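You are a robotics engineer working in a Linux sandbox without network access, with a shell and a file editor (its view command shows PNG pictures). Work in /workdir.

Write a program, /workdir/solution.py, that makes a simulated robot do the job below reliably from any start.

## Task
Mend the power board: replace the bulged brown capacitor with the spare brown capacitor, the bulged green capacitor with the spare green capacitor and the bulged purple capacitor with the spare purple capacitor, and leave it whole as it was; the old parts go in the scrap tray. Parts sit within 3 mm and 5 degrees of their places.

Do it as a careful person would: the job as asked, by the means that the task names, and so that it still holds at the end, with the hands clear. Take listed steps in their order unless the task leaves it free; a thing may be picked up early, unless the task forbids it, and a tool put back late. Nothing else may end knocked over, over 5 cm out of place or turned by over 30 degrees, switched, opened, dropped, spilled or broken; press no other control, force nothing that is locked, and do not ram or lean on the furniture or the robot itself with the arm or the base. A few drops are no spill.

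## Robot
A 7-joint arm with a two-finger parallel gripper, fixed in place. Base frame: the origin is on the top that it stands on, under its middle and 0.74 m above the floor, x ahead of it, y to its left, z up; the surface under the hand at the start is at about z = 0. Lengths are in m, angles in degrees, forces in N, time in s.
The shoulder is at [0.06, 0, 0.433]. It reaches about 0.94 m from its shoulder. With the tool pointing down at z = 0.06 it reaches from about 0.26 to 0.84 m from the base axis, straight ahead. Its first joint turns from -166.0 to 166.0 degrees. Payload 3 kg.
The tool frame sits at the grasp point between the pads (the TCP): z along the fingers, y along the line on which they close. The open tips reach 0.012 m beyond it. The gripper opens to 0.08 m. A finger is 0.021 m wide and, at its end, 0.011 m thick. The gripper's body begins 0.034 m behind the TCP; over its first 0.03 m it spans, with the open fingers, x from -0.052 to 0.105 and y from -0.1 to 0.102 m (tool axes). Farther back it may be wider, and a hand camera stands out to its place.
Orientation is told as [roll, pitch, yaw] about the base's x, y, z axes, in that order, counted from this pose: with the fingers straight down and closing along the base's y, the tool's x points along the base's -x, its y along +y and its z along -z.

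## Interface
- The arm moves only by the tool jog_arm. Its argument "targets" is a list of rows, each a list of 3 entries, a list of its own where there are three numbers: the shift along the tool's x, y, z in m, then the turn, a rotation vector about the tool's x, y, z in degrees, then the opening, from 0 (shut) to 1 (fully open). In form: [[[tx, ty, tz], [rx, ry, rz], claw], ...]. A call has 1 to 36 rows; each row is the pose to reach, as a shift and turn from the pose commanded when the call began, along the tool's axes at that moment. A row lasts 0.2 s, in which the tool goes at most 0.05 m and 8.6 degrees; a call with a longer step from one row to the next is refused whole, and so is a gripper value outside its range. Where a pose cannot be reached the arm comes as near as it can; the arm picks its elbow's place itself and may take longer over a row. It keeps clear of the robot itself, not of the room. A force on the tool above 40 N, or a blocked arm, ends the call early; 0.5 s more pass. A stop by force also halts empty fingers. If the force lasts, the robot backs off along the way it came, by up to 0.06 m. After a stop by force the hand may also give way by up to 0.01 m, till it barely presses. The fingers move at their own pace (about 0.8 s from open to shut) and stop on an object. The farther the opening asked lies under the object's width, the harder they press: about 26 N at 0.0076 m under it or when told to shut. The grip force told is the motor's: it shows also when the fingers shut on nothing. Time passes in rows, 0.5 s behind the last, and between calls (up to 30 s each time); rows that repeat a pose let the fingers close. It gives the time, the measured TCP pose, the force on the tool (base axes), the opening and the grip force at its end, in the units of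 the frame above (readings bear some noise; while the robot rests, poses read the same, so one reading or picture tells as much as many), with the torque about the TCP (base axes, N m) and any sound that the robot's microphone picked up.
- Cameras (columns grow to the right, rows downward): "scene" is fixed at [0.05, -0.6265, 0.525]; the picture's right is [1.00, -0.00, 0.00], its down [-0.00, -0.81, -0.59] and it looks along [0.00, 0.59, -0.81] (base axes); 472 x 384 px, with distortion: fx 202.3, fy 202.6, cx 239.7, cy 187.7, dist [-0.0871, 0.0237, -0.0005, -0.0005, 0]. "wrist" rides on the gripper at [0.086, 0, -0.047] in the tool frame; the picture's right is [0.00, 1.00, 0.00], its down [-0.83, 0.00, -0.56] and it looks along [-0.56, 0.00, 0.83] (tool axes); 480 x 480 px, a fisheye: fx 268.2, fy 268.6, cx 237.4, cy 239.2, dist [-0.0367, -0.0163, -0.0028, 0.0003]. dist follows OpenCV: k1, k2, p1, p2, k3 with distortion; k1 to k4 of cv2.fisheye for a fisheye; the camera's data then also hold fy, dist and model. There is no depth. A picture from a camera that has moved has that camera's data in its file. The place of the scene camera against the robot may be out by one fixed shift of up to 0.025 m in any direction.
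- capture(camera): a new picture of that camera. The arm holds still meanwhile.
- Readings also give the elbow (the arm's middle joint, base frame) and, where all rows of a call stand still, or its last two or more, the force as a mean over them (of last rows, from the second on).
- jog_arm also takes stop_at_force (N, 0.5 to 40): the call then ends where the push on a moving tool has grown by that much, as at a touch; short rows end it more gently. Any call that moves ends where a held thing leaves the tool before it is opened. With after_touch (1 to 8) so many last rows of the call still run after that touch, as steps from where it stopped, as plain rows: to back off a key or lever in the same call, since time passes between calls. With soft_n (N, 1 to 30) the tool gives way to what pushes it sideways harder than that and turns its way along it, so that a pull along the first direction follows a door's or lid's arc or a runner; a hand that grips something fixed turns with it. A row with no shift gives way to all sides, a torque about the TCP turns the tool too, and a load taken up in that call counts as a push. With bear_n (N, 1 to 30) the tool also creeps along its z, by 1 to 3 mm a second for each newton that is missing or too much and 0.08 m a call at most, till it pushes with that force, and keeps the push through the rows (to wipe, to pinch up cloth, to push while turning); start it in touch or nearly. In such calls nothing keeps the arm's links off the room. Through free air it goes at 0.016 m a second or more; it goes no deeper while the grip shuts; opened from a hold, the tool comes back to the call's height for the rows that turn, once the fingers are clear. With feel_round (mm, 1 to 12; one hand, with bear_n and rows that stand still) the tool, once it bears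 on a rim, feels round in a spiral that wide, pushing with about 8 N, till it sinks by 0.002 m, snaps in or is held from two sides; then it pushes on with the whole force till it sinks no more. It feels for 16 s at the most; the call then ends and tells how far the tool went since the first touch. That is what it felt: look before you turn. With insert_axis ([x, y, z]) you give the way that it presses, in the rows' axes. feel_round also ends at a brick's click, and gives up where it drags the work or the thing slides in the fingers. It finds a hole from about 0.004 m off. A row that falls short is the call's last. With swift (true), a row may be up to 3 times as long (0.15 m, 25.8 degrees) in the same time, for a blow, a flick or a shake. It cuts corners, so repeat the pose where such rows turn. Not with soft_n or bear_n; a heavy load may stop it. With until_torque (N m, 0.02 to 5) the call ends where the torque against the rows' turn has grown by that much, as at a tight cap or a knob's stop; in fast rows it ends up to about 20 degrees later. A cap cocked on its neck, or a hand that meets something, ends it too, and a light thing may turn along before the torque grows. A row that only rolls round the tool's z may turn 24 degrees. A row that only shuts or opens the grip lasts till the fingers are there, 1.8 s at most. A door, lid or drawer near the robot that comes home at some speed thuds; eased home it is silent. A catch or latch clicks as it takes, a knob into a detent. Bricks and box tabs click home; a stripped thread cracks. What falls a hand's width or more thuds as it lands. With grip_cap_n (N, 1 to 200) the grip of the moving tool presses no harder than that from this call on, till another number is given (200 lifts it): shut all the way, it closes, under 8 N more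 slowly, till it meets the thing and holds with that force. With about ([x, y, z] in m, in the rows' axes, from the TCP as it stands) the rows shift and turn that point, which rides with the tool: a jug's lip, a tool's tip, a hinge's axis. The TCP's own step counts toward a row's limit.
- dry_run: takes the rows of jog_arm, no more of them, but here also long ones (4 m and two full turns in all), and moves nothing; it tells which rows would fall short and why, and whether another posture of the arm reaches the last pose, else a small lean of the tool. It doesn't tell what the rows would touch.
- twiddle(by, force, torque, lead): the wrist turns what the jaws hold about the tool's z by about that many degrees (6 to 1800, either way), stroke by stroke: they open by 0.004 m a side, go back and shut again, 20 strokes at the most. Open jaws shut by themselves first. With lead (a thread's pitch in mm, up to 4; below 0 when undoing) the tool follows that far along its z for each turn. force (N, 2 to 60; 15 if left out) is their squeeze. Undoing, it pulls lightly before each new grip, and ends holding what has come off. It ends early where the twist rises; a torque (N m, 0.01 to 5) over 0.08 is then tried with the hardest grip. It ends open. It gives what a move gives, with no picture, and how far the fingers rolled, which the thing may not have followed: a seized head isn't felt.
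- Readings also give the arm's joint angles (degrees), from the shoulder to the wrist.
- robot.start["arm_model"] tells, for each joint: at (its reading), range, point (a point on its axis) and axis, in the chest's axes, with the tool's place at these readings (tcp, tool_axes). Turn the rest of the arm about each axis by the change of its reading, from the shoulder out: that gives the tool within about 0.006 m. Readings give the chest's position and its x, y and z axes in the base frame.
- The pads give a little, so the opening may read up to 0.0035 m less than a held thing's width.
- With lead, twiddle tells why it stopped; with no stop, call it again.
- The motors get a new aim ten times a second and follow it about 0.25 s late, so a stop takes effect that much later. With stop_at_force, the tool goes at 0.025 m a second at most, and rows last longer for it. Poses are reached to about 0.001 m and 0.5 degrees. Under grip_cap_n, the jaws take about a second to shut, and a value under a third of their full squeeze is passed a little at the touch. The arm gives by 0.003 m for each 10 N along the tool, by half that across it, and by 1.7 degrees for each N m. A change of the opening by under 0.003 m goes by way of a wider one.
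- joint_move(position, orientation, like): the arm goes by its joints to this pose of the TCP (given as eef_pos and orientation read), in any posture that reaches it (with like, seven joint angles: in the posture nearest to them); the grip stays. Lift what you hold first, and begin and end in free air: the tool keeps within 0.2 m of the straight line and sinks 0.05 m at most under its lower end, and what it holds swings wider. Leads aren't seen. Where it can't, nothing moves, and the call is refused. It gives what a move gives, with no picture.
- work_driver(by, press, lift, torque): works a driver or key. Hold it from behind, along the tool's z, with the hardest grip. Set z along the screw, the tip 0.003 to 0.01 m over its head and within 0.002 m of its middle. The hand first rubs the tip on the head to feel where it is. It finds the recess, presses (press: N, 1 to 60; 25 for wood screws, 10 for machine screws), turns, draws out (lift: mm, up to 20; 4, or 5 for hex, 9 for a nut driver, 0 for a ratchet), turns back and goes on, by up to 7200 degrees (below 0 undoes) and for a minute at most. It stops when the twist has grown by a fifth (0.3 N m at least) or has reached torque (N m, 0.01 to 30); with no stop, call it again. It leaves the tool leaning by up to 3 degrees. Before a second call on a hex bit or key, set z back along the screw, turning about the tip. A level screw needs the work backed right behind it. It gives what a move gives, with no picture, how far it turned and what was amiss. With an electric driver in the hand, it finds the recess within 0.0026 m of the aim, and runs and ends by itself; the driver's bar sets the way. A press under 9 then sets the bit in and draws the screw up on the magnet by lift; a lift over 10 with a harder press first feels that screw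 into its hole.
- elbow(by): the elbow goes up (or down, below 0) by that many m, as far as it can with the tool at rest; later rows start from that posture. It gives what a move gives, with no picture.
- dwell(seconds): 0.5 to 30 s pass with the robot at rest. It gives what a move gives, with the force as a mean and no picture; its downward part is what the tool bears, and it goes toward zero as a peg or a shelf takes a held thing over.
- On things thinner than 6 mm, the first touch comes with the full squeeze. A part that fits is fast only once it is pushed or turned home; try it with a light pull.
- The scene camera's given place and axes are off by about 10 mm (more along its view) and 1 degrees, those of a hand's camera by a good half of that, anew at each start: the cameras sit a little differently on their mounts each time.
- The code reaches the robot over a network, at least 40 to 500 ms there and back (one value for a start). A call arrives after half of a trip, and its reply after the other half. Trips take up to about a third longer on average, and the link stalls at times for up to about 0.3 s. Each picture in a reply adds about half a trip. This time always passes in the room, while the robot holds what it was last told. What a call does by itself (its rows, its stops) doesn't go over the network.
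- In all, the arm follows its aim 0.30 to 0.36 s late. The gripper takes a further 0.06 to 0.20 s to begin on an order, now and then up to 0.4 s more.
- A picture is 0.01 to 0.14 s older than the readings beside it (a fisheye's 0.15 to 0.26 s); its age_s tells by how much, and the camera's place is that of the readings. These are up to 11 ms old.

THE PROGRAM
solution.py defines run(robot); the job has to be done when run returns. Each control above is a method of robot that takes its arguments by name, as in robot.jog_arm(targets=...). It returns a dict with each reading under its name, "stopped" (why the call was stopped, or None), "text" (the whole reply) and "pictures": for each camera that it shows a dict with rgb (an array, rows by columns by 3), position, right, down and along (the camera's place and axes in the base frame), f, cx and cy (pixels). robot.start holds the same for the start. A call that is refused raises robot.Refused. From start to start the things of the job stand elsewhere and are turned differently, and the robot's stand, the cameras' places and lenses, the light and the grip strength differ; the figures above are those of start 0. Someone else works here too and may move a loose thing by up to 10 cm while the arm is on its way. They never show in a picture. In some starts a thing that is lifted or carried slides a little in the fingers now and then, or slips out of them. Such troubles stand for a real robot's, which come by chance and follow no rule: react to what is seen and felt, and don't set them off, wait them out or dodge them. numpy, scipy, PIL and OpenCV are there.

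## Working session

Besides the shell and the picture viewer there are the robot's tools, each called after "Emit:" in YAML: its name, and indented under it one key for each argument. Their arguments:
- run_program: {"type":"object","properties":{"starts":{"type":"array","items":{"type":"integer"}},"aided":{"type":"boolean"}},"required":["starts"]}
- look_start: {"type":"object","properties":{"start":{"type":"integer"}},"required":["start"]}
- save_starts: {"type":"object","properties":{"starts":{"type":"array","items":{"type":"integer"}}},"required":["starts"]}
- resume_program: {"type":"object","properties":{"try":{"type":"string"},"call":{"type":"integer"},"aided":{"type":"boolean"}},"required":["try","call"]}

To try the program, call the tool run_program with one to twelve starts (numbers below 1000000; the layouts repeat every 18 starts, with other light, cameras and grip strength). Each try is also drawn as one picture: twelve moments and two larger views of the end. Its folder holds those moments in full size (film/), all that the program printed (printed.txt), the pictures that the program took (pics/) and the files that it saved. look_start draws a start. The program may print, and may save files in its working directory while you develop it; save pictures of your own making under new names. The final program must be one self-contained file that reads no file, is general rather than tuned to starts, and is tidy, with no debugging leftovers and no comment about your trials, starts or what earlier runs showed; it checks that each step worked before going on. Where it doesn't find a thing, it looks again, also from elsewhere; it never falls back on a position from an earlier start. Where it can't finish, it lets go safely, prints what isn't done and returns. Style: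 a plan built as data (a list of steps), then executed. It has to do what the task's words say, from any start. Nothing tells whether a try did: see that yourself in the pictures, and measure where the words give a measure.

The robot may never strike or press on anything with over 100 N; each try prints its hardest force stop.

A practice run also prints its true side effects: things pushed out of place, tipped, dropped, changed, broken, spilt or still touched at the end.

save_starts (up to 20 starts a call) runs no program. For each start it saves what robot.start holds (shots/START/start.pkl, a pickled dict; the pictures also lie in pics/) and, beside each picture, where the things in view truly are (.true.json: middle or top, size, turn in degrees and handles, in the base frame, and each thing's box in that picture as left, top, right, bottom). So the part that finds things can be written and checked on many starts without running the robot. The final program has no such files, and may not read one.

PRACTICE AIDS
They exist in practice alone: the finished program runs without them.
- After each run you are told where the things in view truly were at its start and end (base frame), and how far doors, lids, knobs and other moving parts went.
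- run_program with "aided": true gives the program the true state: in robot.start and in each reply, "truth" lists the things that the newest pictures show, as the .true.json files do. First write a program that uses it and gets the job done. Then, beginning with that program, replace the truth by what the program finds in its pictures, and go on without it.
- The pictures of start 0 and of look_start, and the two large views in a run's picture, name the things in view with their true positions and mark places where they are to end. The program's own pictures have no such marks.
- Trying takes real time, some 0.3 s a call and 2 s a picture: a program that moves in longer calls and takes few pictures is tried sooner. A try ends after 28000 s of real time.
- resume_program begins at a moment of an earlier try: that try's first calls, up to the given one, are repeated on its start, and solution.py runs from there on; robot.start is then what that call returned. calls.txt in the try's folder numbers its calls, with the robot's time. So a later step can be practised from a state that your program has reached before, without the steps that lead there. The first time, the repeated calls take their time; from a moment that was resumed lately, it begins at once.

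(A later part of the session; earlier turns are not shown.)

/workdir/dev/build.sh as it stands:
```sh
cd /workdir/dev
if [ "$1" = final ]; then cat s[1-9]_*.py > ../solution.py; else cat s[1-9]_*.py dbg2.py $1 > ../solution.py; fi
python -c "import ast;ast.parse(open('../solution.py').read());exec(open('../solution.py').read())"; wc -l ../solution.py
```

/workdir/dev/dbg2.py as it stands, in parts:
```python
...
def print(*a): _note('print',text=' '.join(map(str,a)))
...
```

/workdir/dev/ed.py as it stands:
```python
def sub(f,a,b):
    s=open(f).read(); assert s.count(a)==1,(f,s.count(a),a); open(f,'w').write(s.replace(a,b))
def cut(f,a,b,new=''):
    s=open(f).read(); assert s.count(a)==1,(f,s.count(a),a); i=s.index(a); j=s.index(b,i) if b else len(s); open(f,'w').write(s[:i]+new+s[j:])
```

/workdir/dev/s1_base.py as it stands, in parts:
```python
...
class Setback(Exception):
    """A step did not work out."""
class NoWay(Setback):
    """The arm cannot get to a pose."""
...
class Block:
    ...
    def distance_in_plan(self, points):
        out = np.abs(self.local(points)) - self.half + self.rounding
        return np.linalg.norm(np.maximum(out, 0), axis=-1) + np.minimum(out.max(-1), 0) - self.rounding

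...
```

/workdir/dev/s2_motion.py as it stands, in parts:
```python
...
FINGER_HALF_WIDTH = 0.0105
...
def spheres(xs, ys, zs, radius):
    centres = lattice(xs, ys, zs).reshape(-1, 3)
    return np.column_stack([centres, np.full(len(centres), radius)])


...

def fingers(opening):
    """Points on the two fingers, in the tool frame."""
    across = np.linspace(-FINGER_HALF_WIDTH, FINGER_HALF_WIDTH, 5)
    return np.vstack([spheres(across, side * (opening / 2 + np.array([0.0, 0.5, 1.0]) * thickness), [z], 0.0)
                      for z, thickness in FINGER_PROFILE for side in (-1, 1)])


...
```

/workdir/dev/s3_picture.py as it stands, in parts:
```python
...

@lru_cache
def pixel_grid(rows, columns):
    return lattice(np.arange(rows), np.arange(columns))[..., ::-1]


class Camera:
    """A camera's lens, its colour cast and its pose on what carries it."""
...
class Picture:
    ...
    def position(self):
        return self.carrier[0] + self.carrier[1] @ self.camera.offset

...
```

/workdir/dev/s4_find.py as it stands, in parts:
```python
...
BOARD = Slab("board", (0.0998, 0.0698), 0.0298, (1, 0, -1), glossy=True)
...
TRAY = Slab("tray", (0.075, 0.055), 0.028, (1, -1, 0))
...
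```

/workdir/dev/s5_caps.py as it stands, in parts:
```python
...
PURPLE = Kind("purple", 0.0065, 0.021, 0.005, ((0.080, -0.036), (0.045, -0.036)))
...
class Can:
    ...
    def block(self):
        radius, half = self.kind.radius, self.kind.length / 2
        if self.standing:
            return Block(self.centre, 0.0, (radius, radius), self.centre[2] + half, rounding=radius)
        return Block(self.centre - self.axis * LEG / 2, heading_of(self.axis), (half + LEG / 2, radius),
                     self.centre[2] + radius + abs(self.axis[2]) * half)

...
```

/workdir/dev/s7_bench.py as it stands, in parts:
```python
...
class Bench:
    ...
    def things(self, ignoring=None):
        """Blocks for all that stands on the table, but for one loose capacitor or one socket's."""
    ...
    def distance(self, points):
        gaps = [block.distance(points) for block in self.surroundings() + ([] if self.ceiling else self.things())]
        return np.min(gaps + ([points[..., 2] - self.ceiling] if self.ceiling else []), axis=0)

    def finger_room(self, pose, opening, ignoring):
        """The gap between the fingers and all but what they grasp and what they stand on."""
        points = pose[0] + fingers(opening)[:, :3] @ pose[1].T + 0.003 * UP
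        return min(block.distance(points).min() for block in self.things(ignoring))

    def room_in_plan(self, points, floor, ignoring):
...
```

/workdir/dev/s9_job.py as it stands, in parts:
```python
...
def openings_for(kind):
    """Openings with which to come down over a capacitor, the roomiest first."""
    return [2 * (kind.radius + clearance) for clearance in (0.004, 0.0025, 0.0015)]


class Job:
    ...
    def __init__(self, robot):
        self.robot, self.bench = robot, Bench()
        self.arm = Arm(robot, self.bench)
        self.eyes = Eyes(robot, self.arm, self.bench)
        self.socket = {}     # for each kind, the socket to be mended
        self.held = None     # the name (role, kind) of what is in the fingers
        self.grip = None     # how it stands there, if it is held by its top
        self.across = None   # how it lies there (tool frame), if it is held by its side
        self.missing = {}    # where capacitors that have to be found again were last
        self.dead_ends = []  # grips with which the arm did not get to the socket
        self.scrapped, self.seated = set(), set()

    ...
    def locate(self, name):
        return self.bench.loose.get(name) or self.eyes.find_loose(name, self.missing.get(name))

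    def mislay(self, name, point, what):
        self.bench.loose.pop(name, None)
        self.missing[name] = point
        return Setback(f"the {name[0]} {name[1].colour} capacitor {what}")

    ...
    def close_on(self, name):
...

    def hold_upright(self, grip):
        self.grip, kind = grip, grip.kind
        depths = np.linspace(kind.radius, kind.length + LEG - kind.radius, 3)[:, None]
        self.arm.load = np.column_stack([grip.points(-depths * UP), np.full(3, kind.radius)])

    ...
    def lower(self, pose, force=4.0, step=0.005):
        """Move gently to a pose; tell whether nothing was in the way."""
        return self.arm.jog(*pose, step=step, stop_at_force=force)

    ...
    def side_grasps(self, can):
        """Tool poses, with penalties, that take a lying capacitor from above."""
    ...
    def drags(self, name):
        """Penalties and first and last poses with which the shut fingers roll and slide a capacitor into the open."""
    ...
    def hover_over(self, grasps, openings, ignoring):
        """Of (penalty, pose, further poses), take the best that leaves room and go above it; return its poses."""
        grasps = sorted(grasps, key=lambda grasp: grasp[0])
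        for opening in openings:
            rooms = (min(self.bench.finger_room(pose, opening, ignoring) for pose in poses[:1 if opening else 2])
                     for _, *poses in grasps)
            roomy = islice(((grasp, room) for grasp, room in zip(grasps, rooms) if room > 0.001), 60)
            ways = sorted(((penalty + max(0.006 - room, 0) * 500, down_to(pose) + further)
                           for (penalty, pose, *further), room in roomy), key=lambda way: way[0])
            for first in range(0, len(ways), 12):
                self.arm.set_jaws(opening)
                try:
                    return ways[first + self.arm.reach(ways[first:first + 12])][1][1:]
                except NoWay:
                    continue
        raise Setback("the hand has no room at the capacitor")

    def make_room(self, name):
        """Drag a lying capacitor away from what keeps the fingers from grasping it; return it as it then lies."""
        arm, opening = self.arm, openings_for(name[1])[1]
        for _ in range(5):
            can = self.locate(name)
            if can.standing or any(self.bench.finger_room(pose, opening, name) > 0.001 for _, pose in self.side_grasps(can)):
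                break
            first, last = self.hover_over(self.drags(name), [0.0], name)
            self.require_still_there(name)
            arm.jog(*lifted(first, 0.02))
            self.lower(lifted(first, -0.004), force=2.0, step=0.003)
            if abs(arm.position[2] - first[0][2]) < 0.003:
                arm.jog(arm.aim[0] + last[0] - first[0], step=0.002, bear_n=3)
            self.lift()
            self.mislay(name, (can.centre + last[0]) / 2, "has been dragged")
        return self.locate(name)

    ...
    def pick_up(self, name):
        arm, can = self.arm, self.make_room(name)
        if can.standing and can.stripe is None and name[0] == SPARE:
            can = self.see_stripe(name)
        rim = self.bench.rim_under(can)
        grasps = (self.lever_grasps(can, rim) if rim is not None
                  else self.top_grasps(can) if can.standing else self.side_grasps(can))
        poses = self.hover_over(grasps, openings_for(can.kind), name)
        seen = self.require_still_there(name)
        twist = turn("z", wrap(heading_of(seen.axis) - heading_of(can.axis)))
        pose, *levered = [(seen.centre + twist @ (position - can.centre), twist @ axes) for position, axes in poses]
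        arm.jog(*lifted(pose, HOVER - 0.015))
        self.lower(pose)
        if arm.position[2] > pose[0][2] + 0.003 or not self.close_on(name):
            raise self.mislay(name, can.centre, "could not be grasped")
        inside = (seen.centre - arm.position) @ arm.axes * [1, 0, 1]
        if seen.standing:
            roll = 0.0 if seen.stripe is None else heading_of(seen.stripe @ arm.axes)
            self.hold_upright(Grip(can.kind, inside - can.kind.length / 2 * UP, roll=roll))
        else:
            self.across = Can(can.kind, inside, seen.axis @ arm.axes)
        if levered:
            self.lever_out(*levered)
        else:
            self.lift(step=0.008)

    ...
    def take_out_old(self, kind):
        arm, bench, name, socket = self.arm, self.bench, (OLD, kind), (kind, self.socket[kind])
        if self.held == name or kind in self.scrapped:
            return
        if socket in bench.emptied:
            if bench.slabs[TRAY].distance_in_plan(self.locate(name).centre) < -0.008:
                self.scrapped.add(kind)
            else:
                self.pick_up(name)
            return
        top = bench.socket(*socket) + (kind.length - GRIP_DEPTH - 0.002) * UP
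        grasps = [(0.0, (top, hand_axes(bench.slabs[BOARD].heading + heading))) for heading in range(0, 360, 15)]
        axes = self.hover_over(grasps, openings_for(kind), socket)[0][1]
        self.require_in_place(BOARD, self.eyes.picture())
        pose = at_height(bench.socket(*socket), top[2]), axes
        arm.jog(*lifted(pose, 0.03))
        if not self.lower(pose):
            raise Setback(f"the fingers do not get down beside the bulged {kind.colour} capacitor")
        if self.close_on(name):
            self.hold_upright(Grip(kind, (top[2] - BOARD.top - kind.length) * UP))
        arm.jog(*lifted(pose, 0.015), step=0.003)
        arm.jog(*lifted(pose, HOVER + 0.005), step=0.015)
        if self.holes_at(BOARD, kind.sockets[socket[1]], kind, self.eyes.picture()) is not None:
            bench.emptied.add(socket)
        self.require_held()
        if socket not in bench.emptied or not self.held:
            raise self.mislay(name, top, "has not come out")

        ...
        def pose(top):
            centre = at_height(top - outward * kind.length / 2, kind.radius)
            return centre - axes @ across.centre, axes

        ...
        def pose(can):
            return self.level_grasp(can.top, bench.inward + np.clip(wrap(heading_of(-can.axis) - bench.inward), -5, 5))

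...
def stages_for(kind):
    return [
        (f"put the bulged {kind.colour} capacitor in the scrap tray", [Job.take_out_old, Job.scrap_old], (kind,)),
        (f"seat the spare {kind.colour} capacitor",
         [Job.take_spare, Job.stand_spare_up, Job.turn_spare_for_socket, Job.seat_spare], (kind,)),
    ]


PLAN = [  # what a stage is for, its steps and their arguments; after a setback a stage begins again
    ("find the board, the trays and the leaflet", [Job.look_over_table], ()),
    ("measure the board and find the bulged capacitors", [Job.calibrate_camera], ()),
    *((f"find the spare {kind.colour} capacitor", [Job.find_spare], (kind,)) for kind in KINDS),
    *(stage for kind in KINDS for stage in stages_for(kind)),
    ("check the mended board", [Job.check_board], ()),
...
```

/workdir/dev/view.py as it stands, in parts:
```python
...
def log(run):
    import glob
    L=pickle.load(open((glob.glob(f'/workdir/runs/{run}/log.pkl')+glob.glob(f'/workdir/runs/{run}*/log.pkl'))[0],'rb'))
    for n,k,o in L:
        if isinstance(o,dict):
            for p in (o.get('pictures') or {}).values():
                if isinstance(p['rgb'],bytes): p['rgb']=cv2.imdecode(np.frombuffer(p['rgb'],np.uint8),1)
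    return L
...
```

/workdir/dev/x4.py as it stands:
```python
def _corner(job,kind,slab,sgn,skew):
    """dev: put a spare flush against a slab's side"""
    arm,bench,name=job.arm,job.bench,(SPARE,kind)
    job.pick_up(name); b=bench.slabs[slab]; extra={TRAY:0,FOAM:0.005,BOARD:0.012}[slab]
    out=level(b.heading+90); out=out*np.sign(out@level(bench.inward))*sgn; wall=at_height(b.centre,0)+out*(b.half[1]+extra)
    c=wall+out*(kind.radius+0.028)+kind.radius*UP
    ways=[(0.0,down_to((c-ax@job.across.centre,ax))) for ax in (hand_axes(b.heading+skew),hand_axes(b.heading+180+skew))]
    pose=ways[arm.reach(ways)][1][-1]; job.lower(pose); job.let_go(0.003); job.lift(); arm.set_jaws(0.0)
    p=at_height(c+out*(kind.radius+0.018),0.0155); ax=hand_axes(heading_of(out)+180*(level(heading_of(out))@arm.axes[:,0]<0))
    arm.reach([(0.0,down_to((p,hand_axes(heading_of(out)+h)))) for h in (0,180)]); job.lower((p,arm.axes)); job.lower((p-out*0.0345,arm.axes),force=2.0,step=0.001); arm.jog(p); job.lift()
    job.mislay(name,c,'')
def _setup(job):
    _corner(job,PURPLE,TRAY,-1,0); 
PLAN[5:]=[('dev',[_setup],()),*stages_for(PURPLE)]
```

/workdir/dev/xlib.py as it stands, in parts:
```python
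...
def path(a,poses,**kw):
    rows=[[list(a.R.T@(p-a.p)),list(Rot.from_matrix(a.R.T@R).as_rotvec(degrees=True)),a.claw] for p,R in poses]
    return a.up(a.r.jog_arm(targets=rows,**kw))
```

Emit:
run_program:
  starts: [10,16]
  aided: true

```text
start 10: the program ran to its end; ended at 403 s after 339 calls; force stops 0; side effects: none; picture: runs/037_start10/film.png
truly, at the start (base frame, m): dead power board middle [0.321, 0.029, 0.031], turned 22.0 degrees; spare brown capacitor middle [0.526, -0.162, 0.009], turned -85.0 degrees; spare green capacitor middle [0.69, -0.095, 0.008], turned -149.0 degrees; spare purple capacitor middle [0.771, -0.044, 0.007], turned -45.0 degrees; bulged brown capacitor middle [0.306, -0.015, 0.045], turned 22.0 degrees; bulged green capacitor middle [0.363, 0.048, 0.041], turned 22.0 degrees; bulged purple capacitor middle [0.409, 0.025, 0.039], turned 22.0 degrees; scrap top [0.598, 0.024, 0.004], turned 168.0 degrees; repair leaflet middle [0.482, 0.296, 0.133], turned -7.0 degrees; dusting brush middle [0.73, 0.283, 0.065], turned 180.0 degrees; orange lead middle [0.216, 0.341, 0.006]; dust blower middle [0.735, 0.213, 0.059], turned 180.0 degrees; orange plug middle [0.216, 0.228, 0.009], turned 0.0 degrees; red lead middle [0.181, 0.341, 0.006]; red plug middle [0.181, 0.228, 0.009], turned 0.0 degrees; screen spray middle [0.8, 0.283, 0.062], turned 0.0 degrees
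truly, at the end (base frame, m): dead power board middle [0.321, 0.029, 0.031], turned 22.0 degrees; spare brown capacitor middle [0.526, -0.162, 0.009], turned -85.0 degrees; spare green capacitor middle [0.69, -0.095, 0.008], turned -149.0 degrees; spare purple capacitor middle [0.503, -0.037, 0.006], turned -100.0 degrees; bulged brown capacitor middle [0.306, -0.015, 0.045], turned 22.0 degrees; bulged green capacitor middle [0.363, 0.048, 0.041], turned 22.0 degrees; bulged purple capacitor middle [0.62, 0.031, 0.01], turned -23.0 degrees; scrap top [0.598, 0.024, 0.004], turned 168.0 degrees; spares tray middle [0.541, -0.094, 0.007], turned 0.0 degrees; scrap tray middle [0.598, 0.024, 0.014], turned 168.0 degrees; repair leaflet middle [0.482, 0.296, 0.133], turned -7.0 degrees; dust blower middle [0.735, 0.213, 0.059], turned 180.0 degrees; dusting brush middle [0.73, 0.283, 0.065], turned 180.0 degrees; swab tube middle [0.805, 0.213, 0.047], turned 0.0 degrees; orange plug middle [0.216, 0.228, 0.009], turned 0.0 degrees; red plug middle [0.181, 0.228, 0.009], turned 0.0 degrees
7 of 8 cpu 38 MB 259 ['the spare purple capacitor could not be grasped', 'the spare purple capacitor could not be grasped', 'the spare purple capacitor could not be grasped', 'the spare purple capacitor could not be grasped', 'the spare purple capacitor could not be grasped', 'the spare purple capacitor could not be grasped', 'the spare purple capacitor could not be grasped', 'the spare purple capacitor could not be grasped', 'Not done: seat the spare purple capacitor']

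start 16: the program ran to its end; ended at 365 s after 264 calls; force stops 1, the hardest at 40 N; side effects: none; picture: runs/037_start16/film.png
truly, at the start (base frame, m): dead power board middle [0.32, 0.073, 0.031], turned 26.0 degrees; spare brown capacitor middle [0.586, -0.065, 0.009], turned 69.0 degrees; spare green capacitor middle [0.644, -0.08, 0.008], turned 179.0 degrees; spare purple capacitor middle [0.665, 0.044, 0.006], turned 85.0 degrees; bulged brown capacitor middle [0.309, 0.027, 0.045], turned 26.0 degrees; bulged green capacitor middle [0.36, 0.095, 0.041], turned 26.0 degrees; bulged purple capacitor middle [0.407, 0.076, 0.039], turned 26.0 degrees; scrap top [0.583, 0.174, 0.004], turned 13.0 degrees; repair leaflet middle [0.475, 0.384, 0.133], turned 6.0 degrees; scrap tray middle [0.583, 0.174, 0.014], turned 13.0 degrees; spares tray middle [0.558, 0.023, 0.007], turned -1.0 degrees; dust blower middle [0.735, 0.313, 0.059], turned 180.0 degrees; dusting brush middle [0.73, 0.383, 0.065], turned 180.0 degrees; swab tube middle [0.805, 0.313, 0.047], turned 0.0 degrees; screen spray middle [0.8, 0.383, 0.062], turned 0.0 degrees
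truly, at the end (base frame, m): dead power board middle [0.32, 0.073, 0.031], turned 26.0 degrees; spare brown capacitor middle [0.586, -0.065, 0.009], turned 69.0 degrees; spare green capacitor middle [0.644, -0.08, 0.008], turned 179.0 degrees; spare purple capacitor middle [0.649, 0.104, 0.007], turned 103.0 degrees; bulged brown capacitor middle [0.309, 0.027, 0.045], turned 26.0 degrees; bulged green capacitor middle [0.36, 0.095, 0.041], turned 26.0 degrees; bulged purple capacitor middle [0.582, 0.18, 0.01], turned 19.0 degrees; scrap top [0.585, 0.174, 0.004], turned 12.0 degrees; scrap tray middle [0.585, 0.174, 0.014], turned 12.0 degrees; spares tray middle [0.558, 0.023, 0.007], turned -1.0 degrees; dust blower middle [0.735, 0.313, 0.059], turned 180.0 degrees; swab tube middle [0.805, 0.313, 0.047], turned 0.0 degrees; dusting brush middle [0.73, 0.383, 0.065], turned 180.0 degrees; repair leaflet middle [0.475, 0.384, 0.133], turned 6.0 degrees; screen spray middle [0.8, 0.383, 0.062], turned 0.0 degrees; yellow screen cloth middle [0.949, 0.051, 0.019]
7 of 8 cpu 26 MB 251 ['the spare purple capacitor is no longer where it was', 'the spare purple capacitor could not be grasped', 'the spare purple capacitor could not be grasped', 'the spare purple capacitor could not be grasped', 'the spare purple capacitor could not be grasped', 'the spare purple capacitor could not be grasped', 'the spare purple capacitor could not be grasped', 'the spare purple capacitor could not be grasped', 'Not done: seat the spare purple capacitor']
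```

```bash
cd /workdir/dev; python tr.py 037_start10 | grep -v capture | sed -n '/Done: dev/,$p' | cut -c1-170 | sed -n '28,75p'; echo; python tr.py 037_start16 -q | cut -c1-200 | sed -n '/find the spare purple/,$p' | head -60
```

```text
175     fit_can (can(purple [580.2 -53.4   8.4] -12) 0.867)
176   c136 t162 jog_a  [586.7 -59.4  45.9] [  0   0 -15] F [ 0.2  0.5 -0.1] op0.0  
177   c137 t165 jog_a {'stop_at_force': 2.0} [586.2 -60.7  24.9] [  0   0 -15] F [0.4 0.4 1.5] op0.0  stopped in row 8: the force on the tool changed by as much as was as
178   c138 t169 jog_a {'bear_n': 3} [559.9 -46.   24.8] [  0   0 -15] F [1.1 0.  1.7] op0.0  
179   c139 t170 jog_a  [556.7 -45.5  69.6] [  0   0 -15] F [ 0.3 -1.2  0.6] op0.0  
180 == inspect ((spare purple) [570.2 -49.7  17.6])
182   c141 t173 joint  [601.9  -8.7 100.8] [ 0 34 45] F [-0.3 -0.2  0.4] op0.0  
186   c145 t177 joint  [581.3 -40.1  93.2] [0 5 0] F [ 0.4 -0.9  0.3] op0.0  
189     fit_can (can(purple [569.9 -47.6   7.2] -9) 0.919)
191 == drags ((spare purple))
192   c148 t180 jog_a  [581.3 -39.9  93.1] [0 5 0] F [ 0.4  0.5 -0.4] op0.0  
194   c150 t183 joint  [573.2 -43.9  81.1] [ 2  2 38] F [-0.4 -0.3  0.2] op0.0  
195   c151 t185 joint  [563.7 -46.6  71. ] [ 0  0 75] F [ 0.4 -0.4 -0.7] op0.0  
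199     fit_can (can(purple [569.8 -47.1   7.2] -4) 0.852)
200   c155 t188 jog_a  [561.9 -46.4  46.3] [ 0  0 75] F [-0.7  0.5 -0.5] op0.0  
201   c156 t190 jog_a {'stop_at_force': 2.0} [565.  -47.   24.7] [ 0  0 75] F [0.4 0.6 1.7] op0.0  stopped in row 8: the force on the tool changed by as much as was aske
202   c157 t194 jog_a {'bear_n': 3} [536.4 -42.2  24.8] [ 0  0 75] F [ 1.7 -0.9  2.7] op0.0  
203   c158 t196 jog_a  [533.4 -42.8  69.8] [ 0  0 75] F [0.3 0.  0.4] op0.0  
204 == inspect ((spare purple) [552.1 -44.8  16.5])
206   c160 t199 joint  [583.7  -3.6 100.6] [ 0 34 45] F [-1.   0.3  0.3] op0.0  
210   c164 t203 joint  [549.2 -29.9  93.6] [ 0  5 45] F [-0.6 -0.6  0. ] op0.0  
213     fit_can (can(purple [547.4 -43.8   7.4] -9) 0.913)
215 == drags ((spare purple))
216   c167 t206 jog_a  [549.3 -29.8  93.5] [ 0  5 45] F [ 1.2  0.3 -0.2] op0.0  
218   c169 t209 joint  [547.2 -47.2  70.6] [ 0  0 60] F [-0.9  0.   0.4] op0.0  
222     fit_can (can(purple [547.1 -44.1   7.4] -9) 0.896)
223   c173 t212 jog_a  [547.2 -47.   45.5] [ 0  0 60] F [-0.7 -0.3  0.4] op0.0  
224   c174 t214 jog_a {'stop_at_force': 2.0} [547.5 -47.1  24.7] [ 0  0 60] F [-0.7 -0.3  0.8] op0.0  stopped in row 8: the force on the tool changed by as much as was as
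225   c175 t218 jog_a {'bear_n': 3} [518.8 -42.8  24.7] [ 0  0 60] F [ 2.5 -0.3  5.2] op0.0  
226   c176 t220 jog_a  [516.2 -42.4  68.8] [ 0  0 60] F [-0.3  0.4 -0.6] op0.0  
227 == inspect ((spare purple) [532.4 -43.   16.6])
229   c178 t222 joint  [564.6  -1.8 101. ] [ 0 34 45] F [ 0.7 -0.3 -0.8] op0.0  
233   c182 t226 joint  [537.2 -32.7  93.2] [0 5 0] F [-0.1  0.9  0.7] op0.0  
236     fit_can (can(purple [527.8 -40.5   6.7] 170) 0.904)
238 == drags ((spare purple))
239   c185 t229 jog_a  [537.2 -32.6  93.2] [0 5 0] F [-0.1  0.3 -0.3] op0.0  
241   c187 t233 joint  [526.9 -46.4  69.7] [  0   0 -75] F [-0.3  0.6  0.1] op0.0  
245     fit_can (can(purple [528.  -40.9   6.7] -10) 0.922)
246   c191 t236 jog_a  [526.  -46.1  45.7] [  0   0 -75] F [ 0.5 -0.4  0.1] op0.0  
247   c192 t238 jog_a {'stop_at_force': 2.0} [526.8 -46.4  24.8] [  0   0 -75] F [-1.1 -0.8  0.3] op0.0  stopped in row 8: the force on the tool changed by as much as was
248   c193 t242 jog_a {'bear_n': 3} [497.3 -41.7  24.6] [  0   0 -75] F [2.  0.6 4.8] op0.0  
249   c194 t244 jog_a  [497.7 -40.   67.8] [  0   0 -75] F [-0.4 -0.3  0.3] op0.0  
250 == inspect ((spare purple) [512.5 -40.9  16. ])
252   c196 t246 joint  [519.5 -92.4 100.8] [  0  34 -90] F [ 0.1 -0.9  0.3] op0.0  
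256   c200 t250 joint  [512.1 -48.1  92.8] [  0   5 -90] F [-0.2  0.6 -0.4] op0.0  
259     fit_can (can(purple [505.5 -37.1   7.6] 170) 0.899)
261   c203 t253 jog_a  [512.1 -48.2  92.7] [  0   5 -90] F [ 0.4 -0.4  0. ] op21.0  
263   c205 t256 joint  [497.7 -35.9  59.3] [  0   0 -10] F [-0.2 -0.7 -0.3] op21.0  

91 >>> Done: find the spare purple capacitor
92 == pick_up ((spare purple))
100     fit_can (can(purple [667.6  42.9   6.9] -5) 0.808)
116   c88 t129 jog_a {'stop_at_force': 4.0} [609.8  61.5  25.4] [  0   0 -77] F [ 0.5 -0.5  0.3] op0.2  stopped in row 9: the force on the tool passed its limit at 40 N (the 
120 >>> Done: dev
130   c101 t148 jog_a  [407.2  76.2  60.5] [  0   0 -18] F [-0.3  0.9 -0.5] op12.1 pop 
134     find_holes ([407.1  75.9  29.8] 0.815)
144 == inspect ((bulged purple) [583.1 172.4  27. ])
153     fit_can (can(purple [579.5 180.6  11.3] 108) 0.799)
155 >>> Done: put the bulged purple capacitor in the scrap tray
156 == pick_up ((spare purple))
157 == inspect ((spare purple) [603.6  85.3   6.5])
166     fit_can (can(purple [603.7  85.    7.1] 14) 0.857)
174     fit_can (can(purple [651.  108.9   7.1] -80) 0.509)
175 >>> the spare purple capacitor is no longer where it was
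176 == recover ()
179 == pick_up ((spare purple))
180 == inspect ((spare purple) [603.7  85.    7.1])
189     fit_can (can(purple [652.6 105.1   5.8] 15) 0.818)
197     fit_can (can(purple [652.9 104.8   5.8] 13) 0.83)
200 >>> the spare purple capacitor could not be grasped
201 == recover ()
204 == pick_up ((spare purple))
205 == inspect ((spare purple) [652.6 105.1   5.8])
214     fit_can (can(purple [652.5 104.8   6.5] 14) 0.838)
222     fit_can (can(purple [652.4 104.4   6.5] 14) 0.815)
225 >>> the spare purple capacitor could not be grasped
226 == recover ()
229 == pick_up ((spare purple))
230 == inspect ((spare purple) [652.5 104.8   6.5])
239     fit_can (can(purple [652.4 104.7   6.7] 14) 0.838)
247     fit_can (can(purple [651.9 104.3   6.7] 14) 0.794)
250 >>> the spare purple capacitor could not be grasped
251 == recover ()
254 == pick_up ((spare purple))
255 == inspect ((spare purple) [652.4 104.7   6.7])
264     fit_can (can(purple [652.5 104.9   6.5] 14) 0.839)
272     fit_can (can(purple [652.4 104.5   6.5] 14) 0.81)
275 >>> the spare purple capacitor could not be grasped
276 == recover ()
279 == pick_up ((spare purple))
280 == inspect ((spare purple) [652.5 104.9   6.5])
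289     fit_can (can(purple [652.5 104.9   6.7] 14) 0.844)
297     fit_can (can(purple [652.1 104.4   6.7] 14) 0.808)
300 >>> the spare purple capacitor could not be grasped
301 == recover ()
304 == pick_up ((spare purple))
305 == inspect ((spare purple) [652.5 104.9   6.7])
314     fit_can (can(purple [652.5 104.8   6.4] 14) 0.836)
322     fit_can (can(purple [652.4 104.7   6.4] 14) 0.817)
325 >>> the spare purple capacitor could not be grasped
326 == recover ()
329 == pick_up ((spare purple))
330 == inspect ((spare purple) [652.5 104.8   6.4])
339     fit_can (can(purple [652.4 104.7   6.7] 15) 0.835)
347     fit_can (can(purple [651.9 104.7   6.7] 13) 0.798)
350 >>> the spare purple capacitor could not be grasped
351 == recover ()
354 == put_down ()
355 >>> Not done: seat the spare purple capacitor
```

```bash
cd /workdir/dev; python tr.py 037_start16 190 203 | cut -c1-220;  python tr.py 037_start16 116 116; python - <<'E'
from view import log
L=log('037_start16'); print(L[116][2]['text'][-500:]); print(L[199][1], L[199][2]['text'][-300:])
E
```

```text
191   c146 t207 jog_a  [650.3 105.5  89.2] [ 0  5 45] F [-0.6  0.1  0.2] op20.9  
193   c148 t211 joint  [652.6 105.6  59.4] [ 0  0 15] F [-0.4 -0.4 -0.7] op20.9  
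196   capture
197     fit_can (can(purple [652.9 104.8   5.8] 13) 0.83)
198   c152 t214 jog_a  [653.1 104.8  44.6] [ 0  0 13] F [-0.7  0.  -0.4] op20.9  
199   c153 t217 jog_a {'stop_at_force': 4.0} [653.3 105.6  23.6] [ 0  0 13] F [1.1 0.4 0.5] op20.9  stopped in row 6: the force on the tool changed by as much as was aske
200 >>> the spare purple capacitor could not be grasped
201 == recover ()
203   c155 t220 jog_a  [652.7 105.   68.6] [ 0  0 13] F [-0.1 -0.2 -1. ] op20.9  
116   c88 t129 jog_a {'stop_at_force': 4.0} [609.8  61.5  25.4] [  0   0 -77] F [ 0.5 -0.5  0.3] op0.2  stopped in row 9: the force on the tool passed its limit at 40 N (the 
.5, 0.3]
torque: [0.0, 0.0, -0.01]
opening: 0.0002
grip_force: 0.1
joint angles: [7.7, 47.9, -1.0, 117.7, 2.5, 14.4, 81.6]
elbow: [0.3485, 0.0386, 0.5831]
joints allow a turn about the tool's z of: [80.0, -330.0]
chest position: [0.0002, -0.0, 0.4331]
chest axes: [[1.0, 0.0, 0.0], [0.0, 1.0, 0.0], [0.0, 0.0, 1.0]]
stops so far: 1, the hardest at 40 N
stopped in row 9: the force on the tool passed its limit at 40 N (the readings are from after the stop); the commanded pose is now the measured one
{'targets': [[[0.0, 0.0, 0.004999999999999997], [0.0, 0.0, 0.0], 0.26249999999999996], [[0.0, 0.0, 0.01], [0.0, 0.0, 0.0], 0.26249999999999996], [[0.0, 0.0, 0.014999999999999998], [0.0, 0.0, 0.0], 0.26249999999999996], [[0.0, 0.0, 0.019999999999999997], [0.0, 0.0, 0.0], 0.26249999999999996], [[0.0, 0.0, 0.024999999999999994], [0.0, 0.0, 0.0], 0.26249999999999996], [[0.0, 0.0, 0.029999999999999995], [0.0, 0.0, 0.0], 0.26249999999999996]], 'stop_at_force': 4.0, 'call': 153} .0, -240.0]
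chest position: [0.0002, -0.0, 0.4331]
chest axes: [[1.0, 0.0, 0.0], [0.0, 1.0, 0.0], [0.0, 0.0, 1.0]]
stops so far: 1, the hardest at 40 N
stopped in row 6: the force on the tool changed by as much as was asked; the commanded pose now lies on the row's line, as far along as the tool got
```

```bash
cd /workdir/dev; cat > /tmp/e.py <<'E'
import sys; sys.path.insert(0,'/workdir/dev')
from ed import *
sub('s2_motion.py','''def fingers(opening):
    """Points on the two fingers, in the tool frame."""
    across = np.linspace(-FINGER_HALF_WIDTH, FINGER_HALF_WIDTH, 5)
    return np.vstack([spheres(across, side * (opening / 2 + np.array([0.0, 0.5, 1.0]) * thickness), [z], 0.0)
''','''@lru_cache
def fingers(opening, count=3):
    """Points on the two fingers, in the tool frame."""
    across = np.linspace(-FINGER_HALF_WIDTH, FINGER_HALF_WIDTH, count)
    return np.vstack([spheres(across, side * (opening / 2 + np.linspace(0, thickness, count)), [z], 0.0)
''')
sub('s7_bench.py','fingers(opening)[:, :3] @ pose','fingers(opening, 8)[:, :3] @ pose')
sub('s7_bench.py','''        return min(block.distance(points).min() for block in self.things(ignoring))
''','''        return min((block.distance(points).min() for block in self.things(ignoring)
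                    if block.distance_in_plan(pose[0]) < 0.06), default=0.02)
''')
sub('s9_job.py','''        self.dead_ends = []  #''','''        self.misses = 0      # grasps that have failed since the last good one
        self.dead_ends = []  #''')
sub('s9_job.py','''        grasps = sorted(grasps, key=lambda grasp: grasp[0])
''','''        grasps = sorted(((penalty + self.arm.random.uniform(0, 2 * self.misses), *poses) for penalty, *poses in grasps),
                        key=lambda grasp: grasp[0])
''')
sub('s9_job.py','''        raise Setback("the hand has no room at the capacitor")''','''        raise NoWay("the hand has no room at the capacitor")''')
sub('s9_job.py','''        arm, opening = self.arm, openings_for(name[1])[1]
        for _ in range(5):
            can = self.locate(name)
            if can.standing or any(self.bench.finger_room(pose, opening, name) > 0.001 for _, pose in self.side_grasps(can)):
                break
            first, last = self.hover_over(self.drags(name), [0.0], name)
''','''        arm, opening = self.arm, openings_for(name[1])[1] + 0.005 * self.misses
        for _ in range(5):
            can = self.locate(name)
            if can.standing or any(self.bench.finger_room(pose, opening, name) > 0.001 for _, pose in self.side_grasps(can)):
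                break
            try:
                first, last = self.hover_over(self.drags(name), [0.0], name)
            except NoWay:
                break
''')
sub('s9_job.py','''        self.lower(pose)
        if arm.position[2] > pose[0][2] + 0.003 or not self.close_on(name):
            raise self.mislay(name, can.centre, "could not be grasped")
''','''        if not self.grasp_at(pose, name):
            raise self.mislay(name, can.centre, "could not be grasped")
''')
sub('s9_job.py','''        if not self.lower(pose):
            raise Setback(f"the fingers do not get down beside the bulged {kind.colour} capacitor")
        if self.close_on(name):
            self.hold_upright(''','''        if self.grasp_at(pose, name):
            self.hold_upright(''')
sub('s9_job.py','''    def hold_upright(self, grip):''','''    def grasp_at(self, pose, name):
        """Come down to the pose and close the fingers; tell whether they hold the capacitor."""
        self.lower(pose)
        holding = self.arm.position[2] < pose[0][2] + 0.003 and self.close_on(name)
        self.misses = 0 if holding else self.misses + 1
        return holding

    def hold_upright(self, grip):''')
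E
python /tmp/e.py; sed -i 's/_corner(job,PURPLE,TRAY,-1,0); /_corner(job,PURPLE,*((TRAY,1,0) if job.bench.slabs[TRAY].centre[1]<0.1 else (FOAM,-1,20)))/' x4.py; sh build.sh x4.py
```

```text
1986 ../solution.py
```

Emit:
run_program:
  starts: [10,16]
  aided: true

```text
start 10: the program ran to its end; ended at 237 s after 211 calls; force stops 0; side effects: none; picture: runs/038_start10/film.png
truly, at the start (base frame, m): dead power board middle [0.321, 0.029, 0.031], turned 22.0 degrees; spare brown capacitor middle [0.526, -0.162, 0.009], turned -85.0 degrees; spare green capacitor middle [0.69, -0.095, 0.008], turned -149.0 degrees; spare purple capacitor middle [0.771, -0.044, 0.007], turned -45.0 degrees; bulged brown capacitor middle [0.306, -0.015, 0.045], turned 22.0 degrees; bulged green capacitor middle [0.363, 0.048, 0.041], turned 22.0 degrees; bulged purple capacitor middle [0.409, 0.025, 0.039], turned 22.0 degrees; scrap top [0.598, 0.024, 0.004], turned 168.0 degrees; repair leaflet middle [0.482, 0.296, 0.133], turned -7.0 degrees; dusting brush middle [0.73, 0.283, 0.065], turned 180.0 degrees; orange lead middle [0.216, 0.341, 0.006]; dust blower middle [0.735, 0.213, 0.059], turned 180.0 degrees; orange plug middle [0.216, 0.228, 0.009], turned 0.0 degrees; red lead middle [0.181, 0.341, 0.006]; red plug middle [0.181, 0.228, 0.009], turned 0.0 degrees; screen spray middle [0.8, 0.283, 0.062], turned 0.0 degrees
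truly, at the end (base frame, m): dead power board middle [0.321, 0.029, 0.031], turned 22.0 degrees; spare brown capacitor middle [0.526, -0.162, 0.009], turned -85.0 degrees; spare green capacitor middle [0.69, -0.095, 0.008], turned -149.0 degrees; spare purple capacitor middle [0.289, -0.18, 0.006], turned -180.0 degrees; bulged brown capacitor middle [0.306, -0.015, 0.045], turned 22.0 degrees; scrap top [0.598, 0.024, 0.004], turned 168.0 degrees; spares tray middle [0.555, -0.097, 0.007], turned 0.0 degrees; scrap tray middle [0.598, 0.024, 0.014], turned 168.0 degrees; orange plug middle [0.216, 0.228, 0.009], turned 0.0 degrees
5 of 8 cpu 25 MB 252 ['the arm finds no clear way there', 'the spare purple capacitor is not to be seen', 'Not done: dev; put the bulged purple capacitor in the scrap tray; seat the spare purple capacitor']

start 16: the program ran to its end; ended at 343 s after 233 calls; force stops 0; side effects: none; picture: runs/038_start16/film.png
truly, at the start (base frame, m): dead power board middle [0.32, 0.073, 0.031], turned 26.0 degrees; spare brown capacitor middle [0.586, -0.065, 0.009], turned 69.0 degrees; spare green capacitor middle [0.644, -0.08, 0.008], turned 179.0 degrees; spare purple capacitor middle [0.665, 0.044, 0.006], turned 85.0 degrees; bulged brown capacitor middle [0.309, 0.027, 0.045], turned 26.0 degrees; bulged green capacitor middle [0.36, 0.095, 0.041], turned 26.0 degrees; bulged purple capacitor middle [0.407, 0.076, 0.039], turned 26.0 degrees; scrap top [0.583, 0.174, 0.004], turned 13.0 degrees; repair leaflet middle [0.475, 0.384, 0.133], turned 6.0 degrees; scrap tray middle [0.583, 0.174, 0.014], turned 13.0 degrees; spares tray middle [0.558, 0.023, 0.007], turned -1.0 degrees; dust blower middle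 [0.735, 0.313, 0.059], turned 180.0 degrees; dusting brush middle [0.73, 0.383, 0.065], turned 180.0 degrees; swab tube middle [0.805, 0.313, 0.047], turned 0.0 degrees; screen spray middle [0.8, 0.383, 0.062], turned 0.0 degrees
truly, at the end (base frame, m): dead power board middle [0.32, 0.073, 0.031], turned 26.0 degrees; spare brown capacitor middle [0.587, -0.065, 0.009], turned 70.0 degrees; spare green capacitor middle [0.644, -0.08, 0.008], turned 179.0 degrees; spare purple capacitor middle [0.407, 0.076, 0.038], turned 26.0 degrees; bulged brown capacitor middle [0.309, 0.027, 0.045], turned 26.0 degrees; bulged green capacitor middle [0.36, 0.095, 0.041], turned 26.0 degrees; bulged purple capacitor middle [0.588, 0.182, 0.01], turned -26.0 degrees; scrap top [0.583, 0.174, 0.004], turned 13.0 degrees; spares tray middle [0.558, 0.023, 0.007], turned -1.0 degrees; scrap tray middle [0.583, 0.174, 0.014], turned 13.0 degrees; repair leaflet middle [0.475, 0.384, 0.133], turned 6.0 degrees; orange plug middle [0.216, 0.328, 0.009], turned 0.0 degrees; red plug middle [0.181, 0.328, 0.009], turned 0.0 degrees; purple plug middle [0.146, 0.328, 0.009], turned 0.0 degrees; pink plug middle [0.111, 0.328, 0.009], turned 0.0 degrees
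8 of 8 cpu 22 MB 255 []
```

```bash
cd /workdir/dev; python tr.py 038_start16 -q | cut -c1-150 | sed -n '/Done: dev/,$p' | sed -n '7,30p'; python - <<'E'
from ed import *
cut('x4.py','def _setup',None,'''def _setup(job):
    x=job.bench.slabs[BOARD].centre[1]
    a=(TRAY,-1,0) if abs(x-0.029)<0.003 else (BOARD,-1,0) if abs(x-0.073)<0.01 else (TRAY,-1,25)
    _corner(job,PURPLE,*a)
PLAN[5:]=[('dev',[_setup],()),*stages_for(PURPLE)]
''')
E
sh build.sh x4.py
```

```text
156 == pick_up ((spare purple))
157 == inspect ((spare purple) [555.8 -45.1   6.5])
166     fit_can (can(purple [546.6 -44.1   6.3] 18) 0.813)
174     fit_can (can(purple [546.4 -44.2   6.3] 18) 0.791)
179 == lay_at_edge ()
189 == take_by_top ((spare purple))
190 == find_stripe ((spare purple))
202     fit_can (can(purple [439.8 -81.1   6.8] -88) 0.575)
203     stripe_of [-992.7  -28.2  117.3]
205   dry: would fall short: row 1 (row 1: joint 2, 7 at its end (1 is at the shoulder); short by 0.037 m and 70.0 degrees; another posture of the arm
214     fit_can (can(purple [440.  -81.3   6.8] -90) 0.72)
223     locate_grip (grip([-5.9  0.  -3.4] l0.9 r-83.2) 0.546)
224     find_roll (grip([-5.9  0.  -3.4] l0.9 r-79.9) 0.95)
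225 == stand_in_foam ()
230     find_holes ([558.2  23.1  13. ] 0.358)
231     find_holes ([558.1  23.1  13. ] 0.253)
232     find_holes ([599.6  22.5  13. ] 0.301)
233     find_holes ([599.6  22.6  13. ] 0.224)
234     find_holes ([516.2  23.9  13. ] 0.273)
235     find_holes ([516.2  23.9  13. ] 0.398)
236 == plug (foam ((0.04 0)) (0 180))
242     locate_grip (grip([-5.9  0.1 -3.3] l-0.1 r-79.9) 0.576)
243     find_roll (grip([-5.9  0.1 -3.3] l-0.1 r-80.3) 0.941)
247     locate_grip (grip([-5.9  0.1 -3.3] l-0.0 r-80.3) 0.571)
1988 ../solution.py
```

Emit:
run_program:
  starts: [10,16,13]
  aided: true

```text
start 10: the program ran to its end; ended at 418 s after 308 calls; force stops 0; side effects: none; picture: runs/039_start10/film.png
truly, at the start (base frame, m): dead power board middle [0.321, 0.029, 0.031], turned 22.0 degrees; spare brown capacitor middle [0.526, -0.162, 0.009], turned -85.0 degrees; spare green capacitor middle [0.69, -0.095, 0.008], turned -149.0 degrees; spare purple capacitor middle [0.771, -0.044, 0.007], turned -45.0 degrees; bulged brown capacitor middle [0.306, -0.015, 0.045], turned 22.0 degrees; bulged green capacitor middle [0.363, 0.048, 0.041], turned 22.0 degrees; bulged purple capacitor middle [0.409, 0.025, 0.039], turned 22.0 degrees; scrap top [0.598, 0.024, 0.004], turned 168.0 degrees; repair leaflet middle [0.482, 0.296, 0.133], turned -7.0 degrees; dusting brush middle [0.73, 0.283, 0.065], turned 180.0 degrees; orange lead middle [0.216, 0.341, 0.006]; dust blower middle [0.735, 0.213, 0.059], turned 180.0 degrees; orange plug middle [0.216, 0.228, 0.009], turned 0.0 degrees; red lead middle [0.181, 0.341, 0.006]; red plug middle [0.181, 0.228, 0.009], turned 0.0 degrees; screen spray middle [0.8, 0.283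, 0.062], turned 0.0 degrees
truly, at the end (base frame, m): dead power board middle [0.321, 0.029, 0.031], turned 22.0 degrees; spare brown capacitor middle [0.526, -0.162, 0.009], turned -85.0 degrees; spare green capacitor middle [0.69, -0.095, 0.008], turned -149.0 degrees; spare purple capacitor middle [0.541, -0.041, 0.006], turned 81.0 degrees; bulged brown capacitor middle [0.306, -0.015, 0.045], turned 22.0 degrees; bulged green capacitor middle [0.363, 0.048, 0.041], turned 22.0 degrees; bulged purple capacitor middle [0.615, 0.024, 0.01], turned -16.0 degrees; scrap top [0.598, 0.024, 0.004], turned 168.0 degrees; spares tray middle [0.555, -0.1, 0.007], turned -1.0 degrees; scrap tray middle [0.598, 0.024, 0.014], turned 168.0 degrees; repair leaflet middle [0.513, 0.291, 0.133], turned -7.0 degrees; dust blower middle [0.735, 0.213, 0.059], turned 180.0 degrees; swab tube middle [0.805, 0.213, 0.047], turned 0.0 degrees; screen spray middle [0.8, 0.283, 0.062], turned 0.0 degrees; yellow screen cloth middle [0.949, -0.049, 0.019]; orange plug middle [0.216, 0.228, 0.009], turned 0.0 degrees
7 of 8 cpu 92 MB 254 ['the hand has no room at the capacitor', 'the hand has no room at the capacitor', 'the hand has no room at the capacitor', 'the hand has no room at the capacitor', 'the hand has no room at the capacitor', 'the hand has no room at the capacitor', 'the hand has no room at the capacitor', 'the hand has no room at the capacitor', 'Not done: seat the spare purple capacitor']

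start 16: the program ran to its end; ended at 296 s after 209 calls; force stops 0; side effects: none; picture: runs/039_start16/film.png
truly, at the start (base frame, m): dead power board middle [0.32, 0.073, 0.031], turned 26.0 degrees; spare brown capacitor middle [0.586, -0.065, 0.009], turned 69.0 degrees; spare green capacitor middle [0.644, -0.08, 0.008], turned 179.0 degrees; spare purple capacitor middle [0.665, 0.044, 0.006], turned 85.0 degrees; bulged brown capacitor middle [0.309, 0.027, 0.045], turned 26.0 degrees; bulged green capacitor middle [0.36, 0.095, 0.041], turned 26.0 degrees; bulged purple capacitor middle [0.407, 0.076, 0.039], turned 26.0 degrees; scrap top [0.583, 0.174, 0.004], turned 13.0 degrees; repair leaflet middle [0.475, 0.384, 0.133], turned 6.0 degrees; scrap tray middle [0.583, 0.174, 0.014], turned 13.0 degrees; spares tray middle [0.558, 0.023, 0.007], turned -1.0 degrees; dust blower middle [0.735, 0.313, 0.059], turned 180.0 degrees; dusting brush middle [0.73, 0.383, 0.065], turned 180.0 degrees; swab tube middle [0.805, 0.313, 0.047], turned 0.0 degrees; screen spray middle [0.8, 0.383, 0.062], turned 0.0 degrees
truly, at the end (base frame, m): dead power board middle [0.32, 0.073, 0.031], turned 26.0 degrees; spare brown capacitor middle [0.586, -0.065, 0.009], turned 69.0 degrees; spare green capacitor middle [0.644, -0.08, 0.008], turned 179.0 degrees; spare purple capacitor middle [0.411, -0.08, 0.006], turned 0.0 degrees; bulged brown capacitor middle [0.309, 0.027, 0.045], turned 26.0 degrees; bulged green capacitor middle [0.36, 0.095, 0.041], turned 26.0 degrees; bulged purple capacitor middle [0.407, 0.076, 0.039], turned 26.0 degrees; scrap top [0.583, 0.174, 0.004], turned 13.0 degrees; spares tray middle [0.558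, 0.023, 0.007], turned -1.0 degrees; scrap tray middle [0.583, 0.174, 0.014], turned 13.0 degrees
5 of 8 cpu 24 MB 253 ['the arm finds no clear way there', 'the spare purple capacitor is not to be seen', 'Not done: dev; put the bulged purple capacitor in the scrap tray; seat the spare purple capacitor']

start 13: the program ran to its end; ended at 503 s after 359 calls; force stops 0; side effects: none; picture: runs/039_start13/film.png
truly, at the start (base frame, m): dead power board middle [0.279, 0.171, 0.031], turned 20.0 degrees; spare brown capacitor middle [0.568, 0.404, 0.009], turned -145.0 degrees; spare green capacitor middle [0.568, 0.312, 0.008], turned -129.0 degrees; spare purple capacitor middle [0.618, 0.353, 0.007], turned -176.0 degrees; bulged brown capacitor middle [0.263, 0.127, 0.045], turned 20.0 degrees; bulged green capacitor middle [0.321, 0.189, 0.041], turned 20.0 degrees; bulged purple capacitor middle [0.366, 0.165, 0.039], turned 20.0 degrees; scrap top [0.42, 0.42, 0.004], turned 46.0 degrees; spares tray middle [0.484, 0.293, 0.007], turned 55.0 degrees
truly, at the end (base frame, m): dead power board middle [0.279, 0.171, 0.031], turned 20.0 degrees; spare brown capacitor middle [0.568, 0.404, 0.009], turned -145.0 degrees; spare green capacitor middle [0.568, 0.312, 0.008], turned -129.0 degrees; spare purple capacitor middle [0.366, 0.165, 0.038], turned 20.0 degrees; bulged brown capacitor middle [0.263, 0.127, 0.045], turned 20.0 degrees; bulged green capacitor middle [0.321, 0.189, 0.041], turned 20.0 degrees; spares tray middle [0.486, 0.293, 0.007], turned 55.0 degrees; scrap tray middle [0.42, 0.42, 0.014], turned 46.0 degrees; repair leaflet middle [0.172, 0.492, 0.133], turned 44.0 degrees; orange plug middle [0.027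, 0.279, 0.009], turned 45.0 degrees; red plug middle [0.002, 0.254, 0.009], turned 45.0 degrees; purple plug middle [-0.023, 0.229, 0.009], turned 45.0 degrees
8 of 8 cpu 52 MB 261 ['the spare purple capacitor is no longer where it was', 'the spare purple capacitor is no longer where it was', 'the spare purple capacitor is no longer where it was', 'the spare purple capacitor is no longer where it was', 'the spare purple capacitor is no longer where it was', 'the spare purple capacitor is no longer where it was']
```

```bash
cd /workdir/dev; cat > moved.py <<'E'
"""moved.py RUN... : when things other than capacitors changed place"""
import sys,numpy as np
from view import log
for run in sys.argv[1:]:
    L=log(run); last={}
    for i,(n,k,o) in enumerate(L):
        if isinstance(o,dict):
            for t in o.get('truth') or []:
                if 'centre' not in t or 'capacitor' in t['name']: continue
                c=np.array(t['centre']); p=last.get(t['name'])
                if p is not None and (np.abs(c-p[1]).max()>0.0035 or abs((t.get('yaw',0) or 0)-(p[2] or 0))%360>2.5): print(run,t['name'],'between',p[0],i,p[1],p[2],'->',c,t.get('yaw'))
                last[t['name']]=(i,c,t.get('yaw'))
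E
python moved.py 035_start{2,12,8,10,11,13,14,15,16,17} 039_start10 039_start13 032_start{0,4,6,9}; python tr.py 039_start10 -q | cut -c1-150 | sed -n '/Done: dev/,$p' | sed -n '7,42p';
```

```text
035_start2 spares tray between 446 447 [ 0.551 -0.136  0.01 ] 6.0 -> [ 0.549 -0.136  0.018] 6.0
035_start2 spares tray between 447 448 [ 0.549 -0.136  0.018] 6.0 -> [ 0.551 -0.136  0.008] 6.0
035_start12 spares tray between 337 338 [ 0.394 -0.391  0.008] -45.0 -> [ 0.397 -0.386  0.007] -43.0
035_start13 repair leaflet between 506 507 [0.172 0.492 0.133] 44.0 -> [0.16  0.499 0.133] 42.0
035_start17 orange plug between 0 0 [0.314 0.008 0.009] -45.0 -> [0.474 0.168 0.009] -45.0
035_start17 orange plug between 0 2 [0.474 0.168 0.009] -45.0 -> [0.314 0.008 0.009] -45.0
035_start17 orange plug between 2 2 [0.314 0.008 0.009] -45.0 -> [0.474 0.168 0.009] -45.0
035_start17 orange plug between 2 3 [0.474 0.168 0.009] -45.0 -> [0.314 0.008 0.009] -45.0
035_start17 orange plug between 3 3 [0.314 0.008 0.009] -45.0 -> [0.474 0.168 0.009] -45.0
035_start17 orange plug between 3 11 [0.474 0.168 0.009] -45.0 -> [0.314 0.008 0.009] -45.0
035_start17 repair leaflet between 316 317 [ 0.557 -0.123  0.133] -40.0 -> [ 0.564 -0.106  0.133] -43.0
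039_start10 spares tray between 108 109 [ 0.556 -0.097  0.007] 0.0 -> [ 0.555 -0.101  0.007] -1.0
039_start10 repair leaflet between 200 216 [0.482 0.296 0.133] -7.0 -> [0.513 0.291 0.133] -7.0
032_start9 spares tray between 337 338 [0.609 0.005 0.008] 1.0 -> [0.608 0.007 0.022] 6.0
032_start9 spares tray between 338 339 [0.608 0.007 0.022] 6.0 -> [0.607 0.007 0.007] 4.0
156 == pick_up ((spare purple))
157 == inspect ((spare purple) [580.5 -64.    6.5])
166     fit_can (can(purple [585.  -37.    9.9] -8) 0.285)
167     fit_can (can(purple [693.3 -98.6   6.7] 121) 7.01e-06)
168     fit_can (can(purple [ 526.9 -160.3    8.3] -173) 5.82e-06)
169 == survey (0)
182 == inspect ((spare purple) [588.  -39.9   6.5])
191     fit_can (can(purple [585.8 -37.4   7.1] 168) 0.278)
192     fit_can (can(purple [693.2 -98.6   6.9] 121) 6.92e-06)
193 == inspect ((spare purple) [207.2 207.    6.5])
205     fit_can (can(purple [207.3 212.8  15.8] U) 6.59e-06)
206 == inspect ((spare purple) [860.5 128.3   6.5])
208   dry: would fall short: row 1 (row 1: joint 6 at its end (1 is at the shoulder); short by 0.009 m and 3.0 degrees; another posture of the arm rea
210   dry: would fall short: row 1 (row 1: joint 7 at its end (1 is at the shoulder); short by 0.109 m and 30.0 degrees; another posture of the arm re
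212 == inspect ((spare purple) [320.6  29.   29.8])
220   dry: would fall short: row 1 (row 1: the arm would meet the robot's body; short by 0.019 m and 7.0 degrees; no clear posture reaches the last po
221     fit_can (can(purple [192.2  60.9   6.5] 76) -0.444)
222     fit_can (can(purple [244.2  28.5  40.3] U) -0.206)
223     fit_can (can(purple [271.7  69.3  40.3] U) 5.18e-06)
224     fit_can (can(purple [249.9 -80.7   6.5] -33) -0.305)
225 == inspect ((spare purple) [598.6  23.7  28. ])
234     fit_can (can(purple [583.8 -63.4   7. ] U) -0.23)
235     fit_can (can(purple [610.1 -67.    4.5] -180) -0.0432)
236     fit_can (can(purple [581.  -67.3   4.3] 178) -0.0354)
237 == survey (0.08)
250 == inspect ((spare purple) [588.9 -37.7   6.5])
259     fit_can (can(purple [585.9 -37.6   6.7] 169) 0.297)
260     fit_can (can(purple [692.9 -98.1   7. ] 119) 6.84e-06)
261 == inspect ((spare purple) [208.4 205.8   6.5])
273     fit_can (can(purple [205.1 213.9  16.1] U) 6.41e-06)
274 == inspect ((spare purple) [859.8 128.4   6.5])
276   dry: would fall short: row 1 (row 1: joint 6 at its end (1 is at the shoulder); short by 0.009 m and 3.0 degrees; another posture of the arm rea
278   dry: would fall short: row 1 (row 1: joint 7 at its end (1 is at the shoulder); short by 0.109 m and 30.0 degrees; another posture of the arm re
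280 == inspect ((spare purple) [320.6  29.   29.8])
296     fit_can (can(purple [251.2 -74.3   9.5] U) 7.55e-06)
297     fit_can (can(purple [263.7 -38.6  32.5] U) -0.0353)
```

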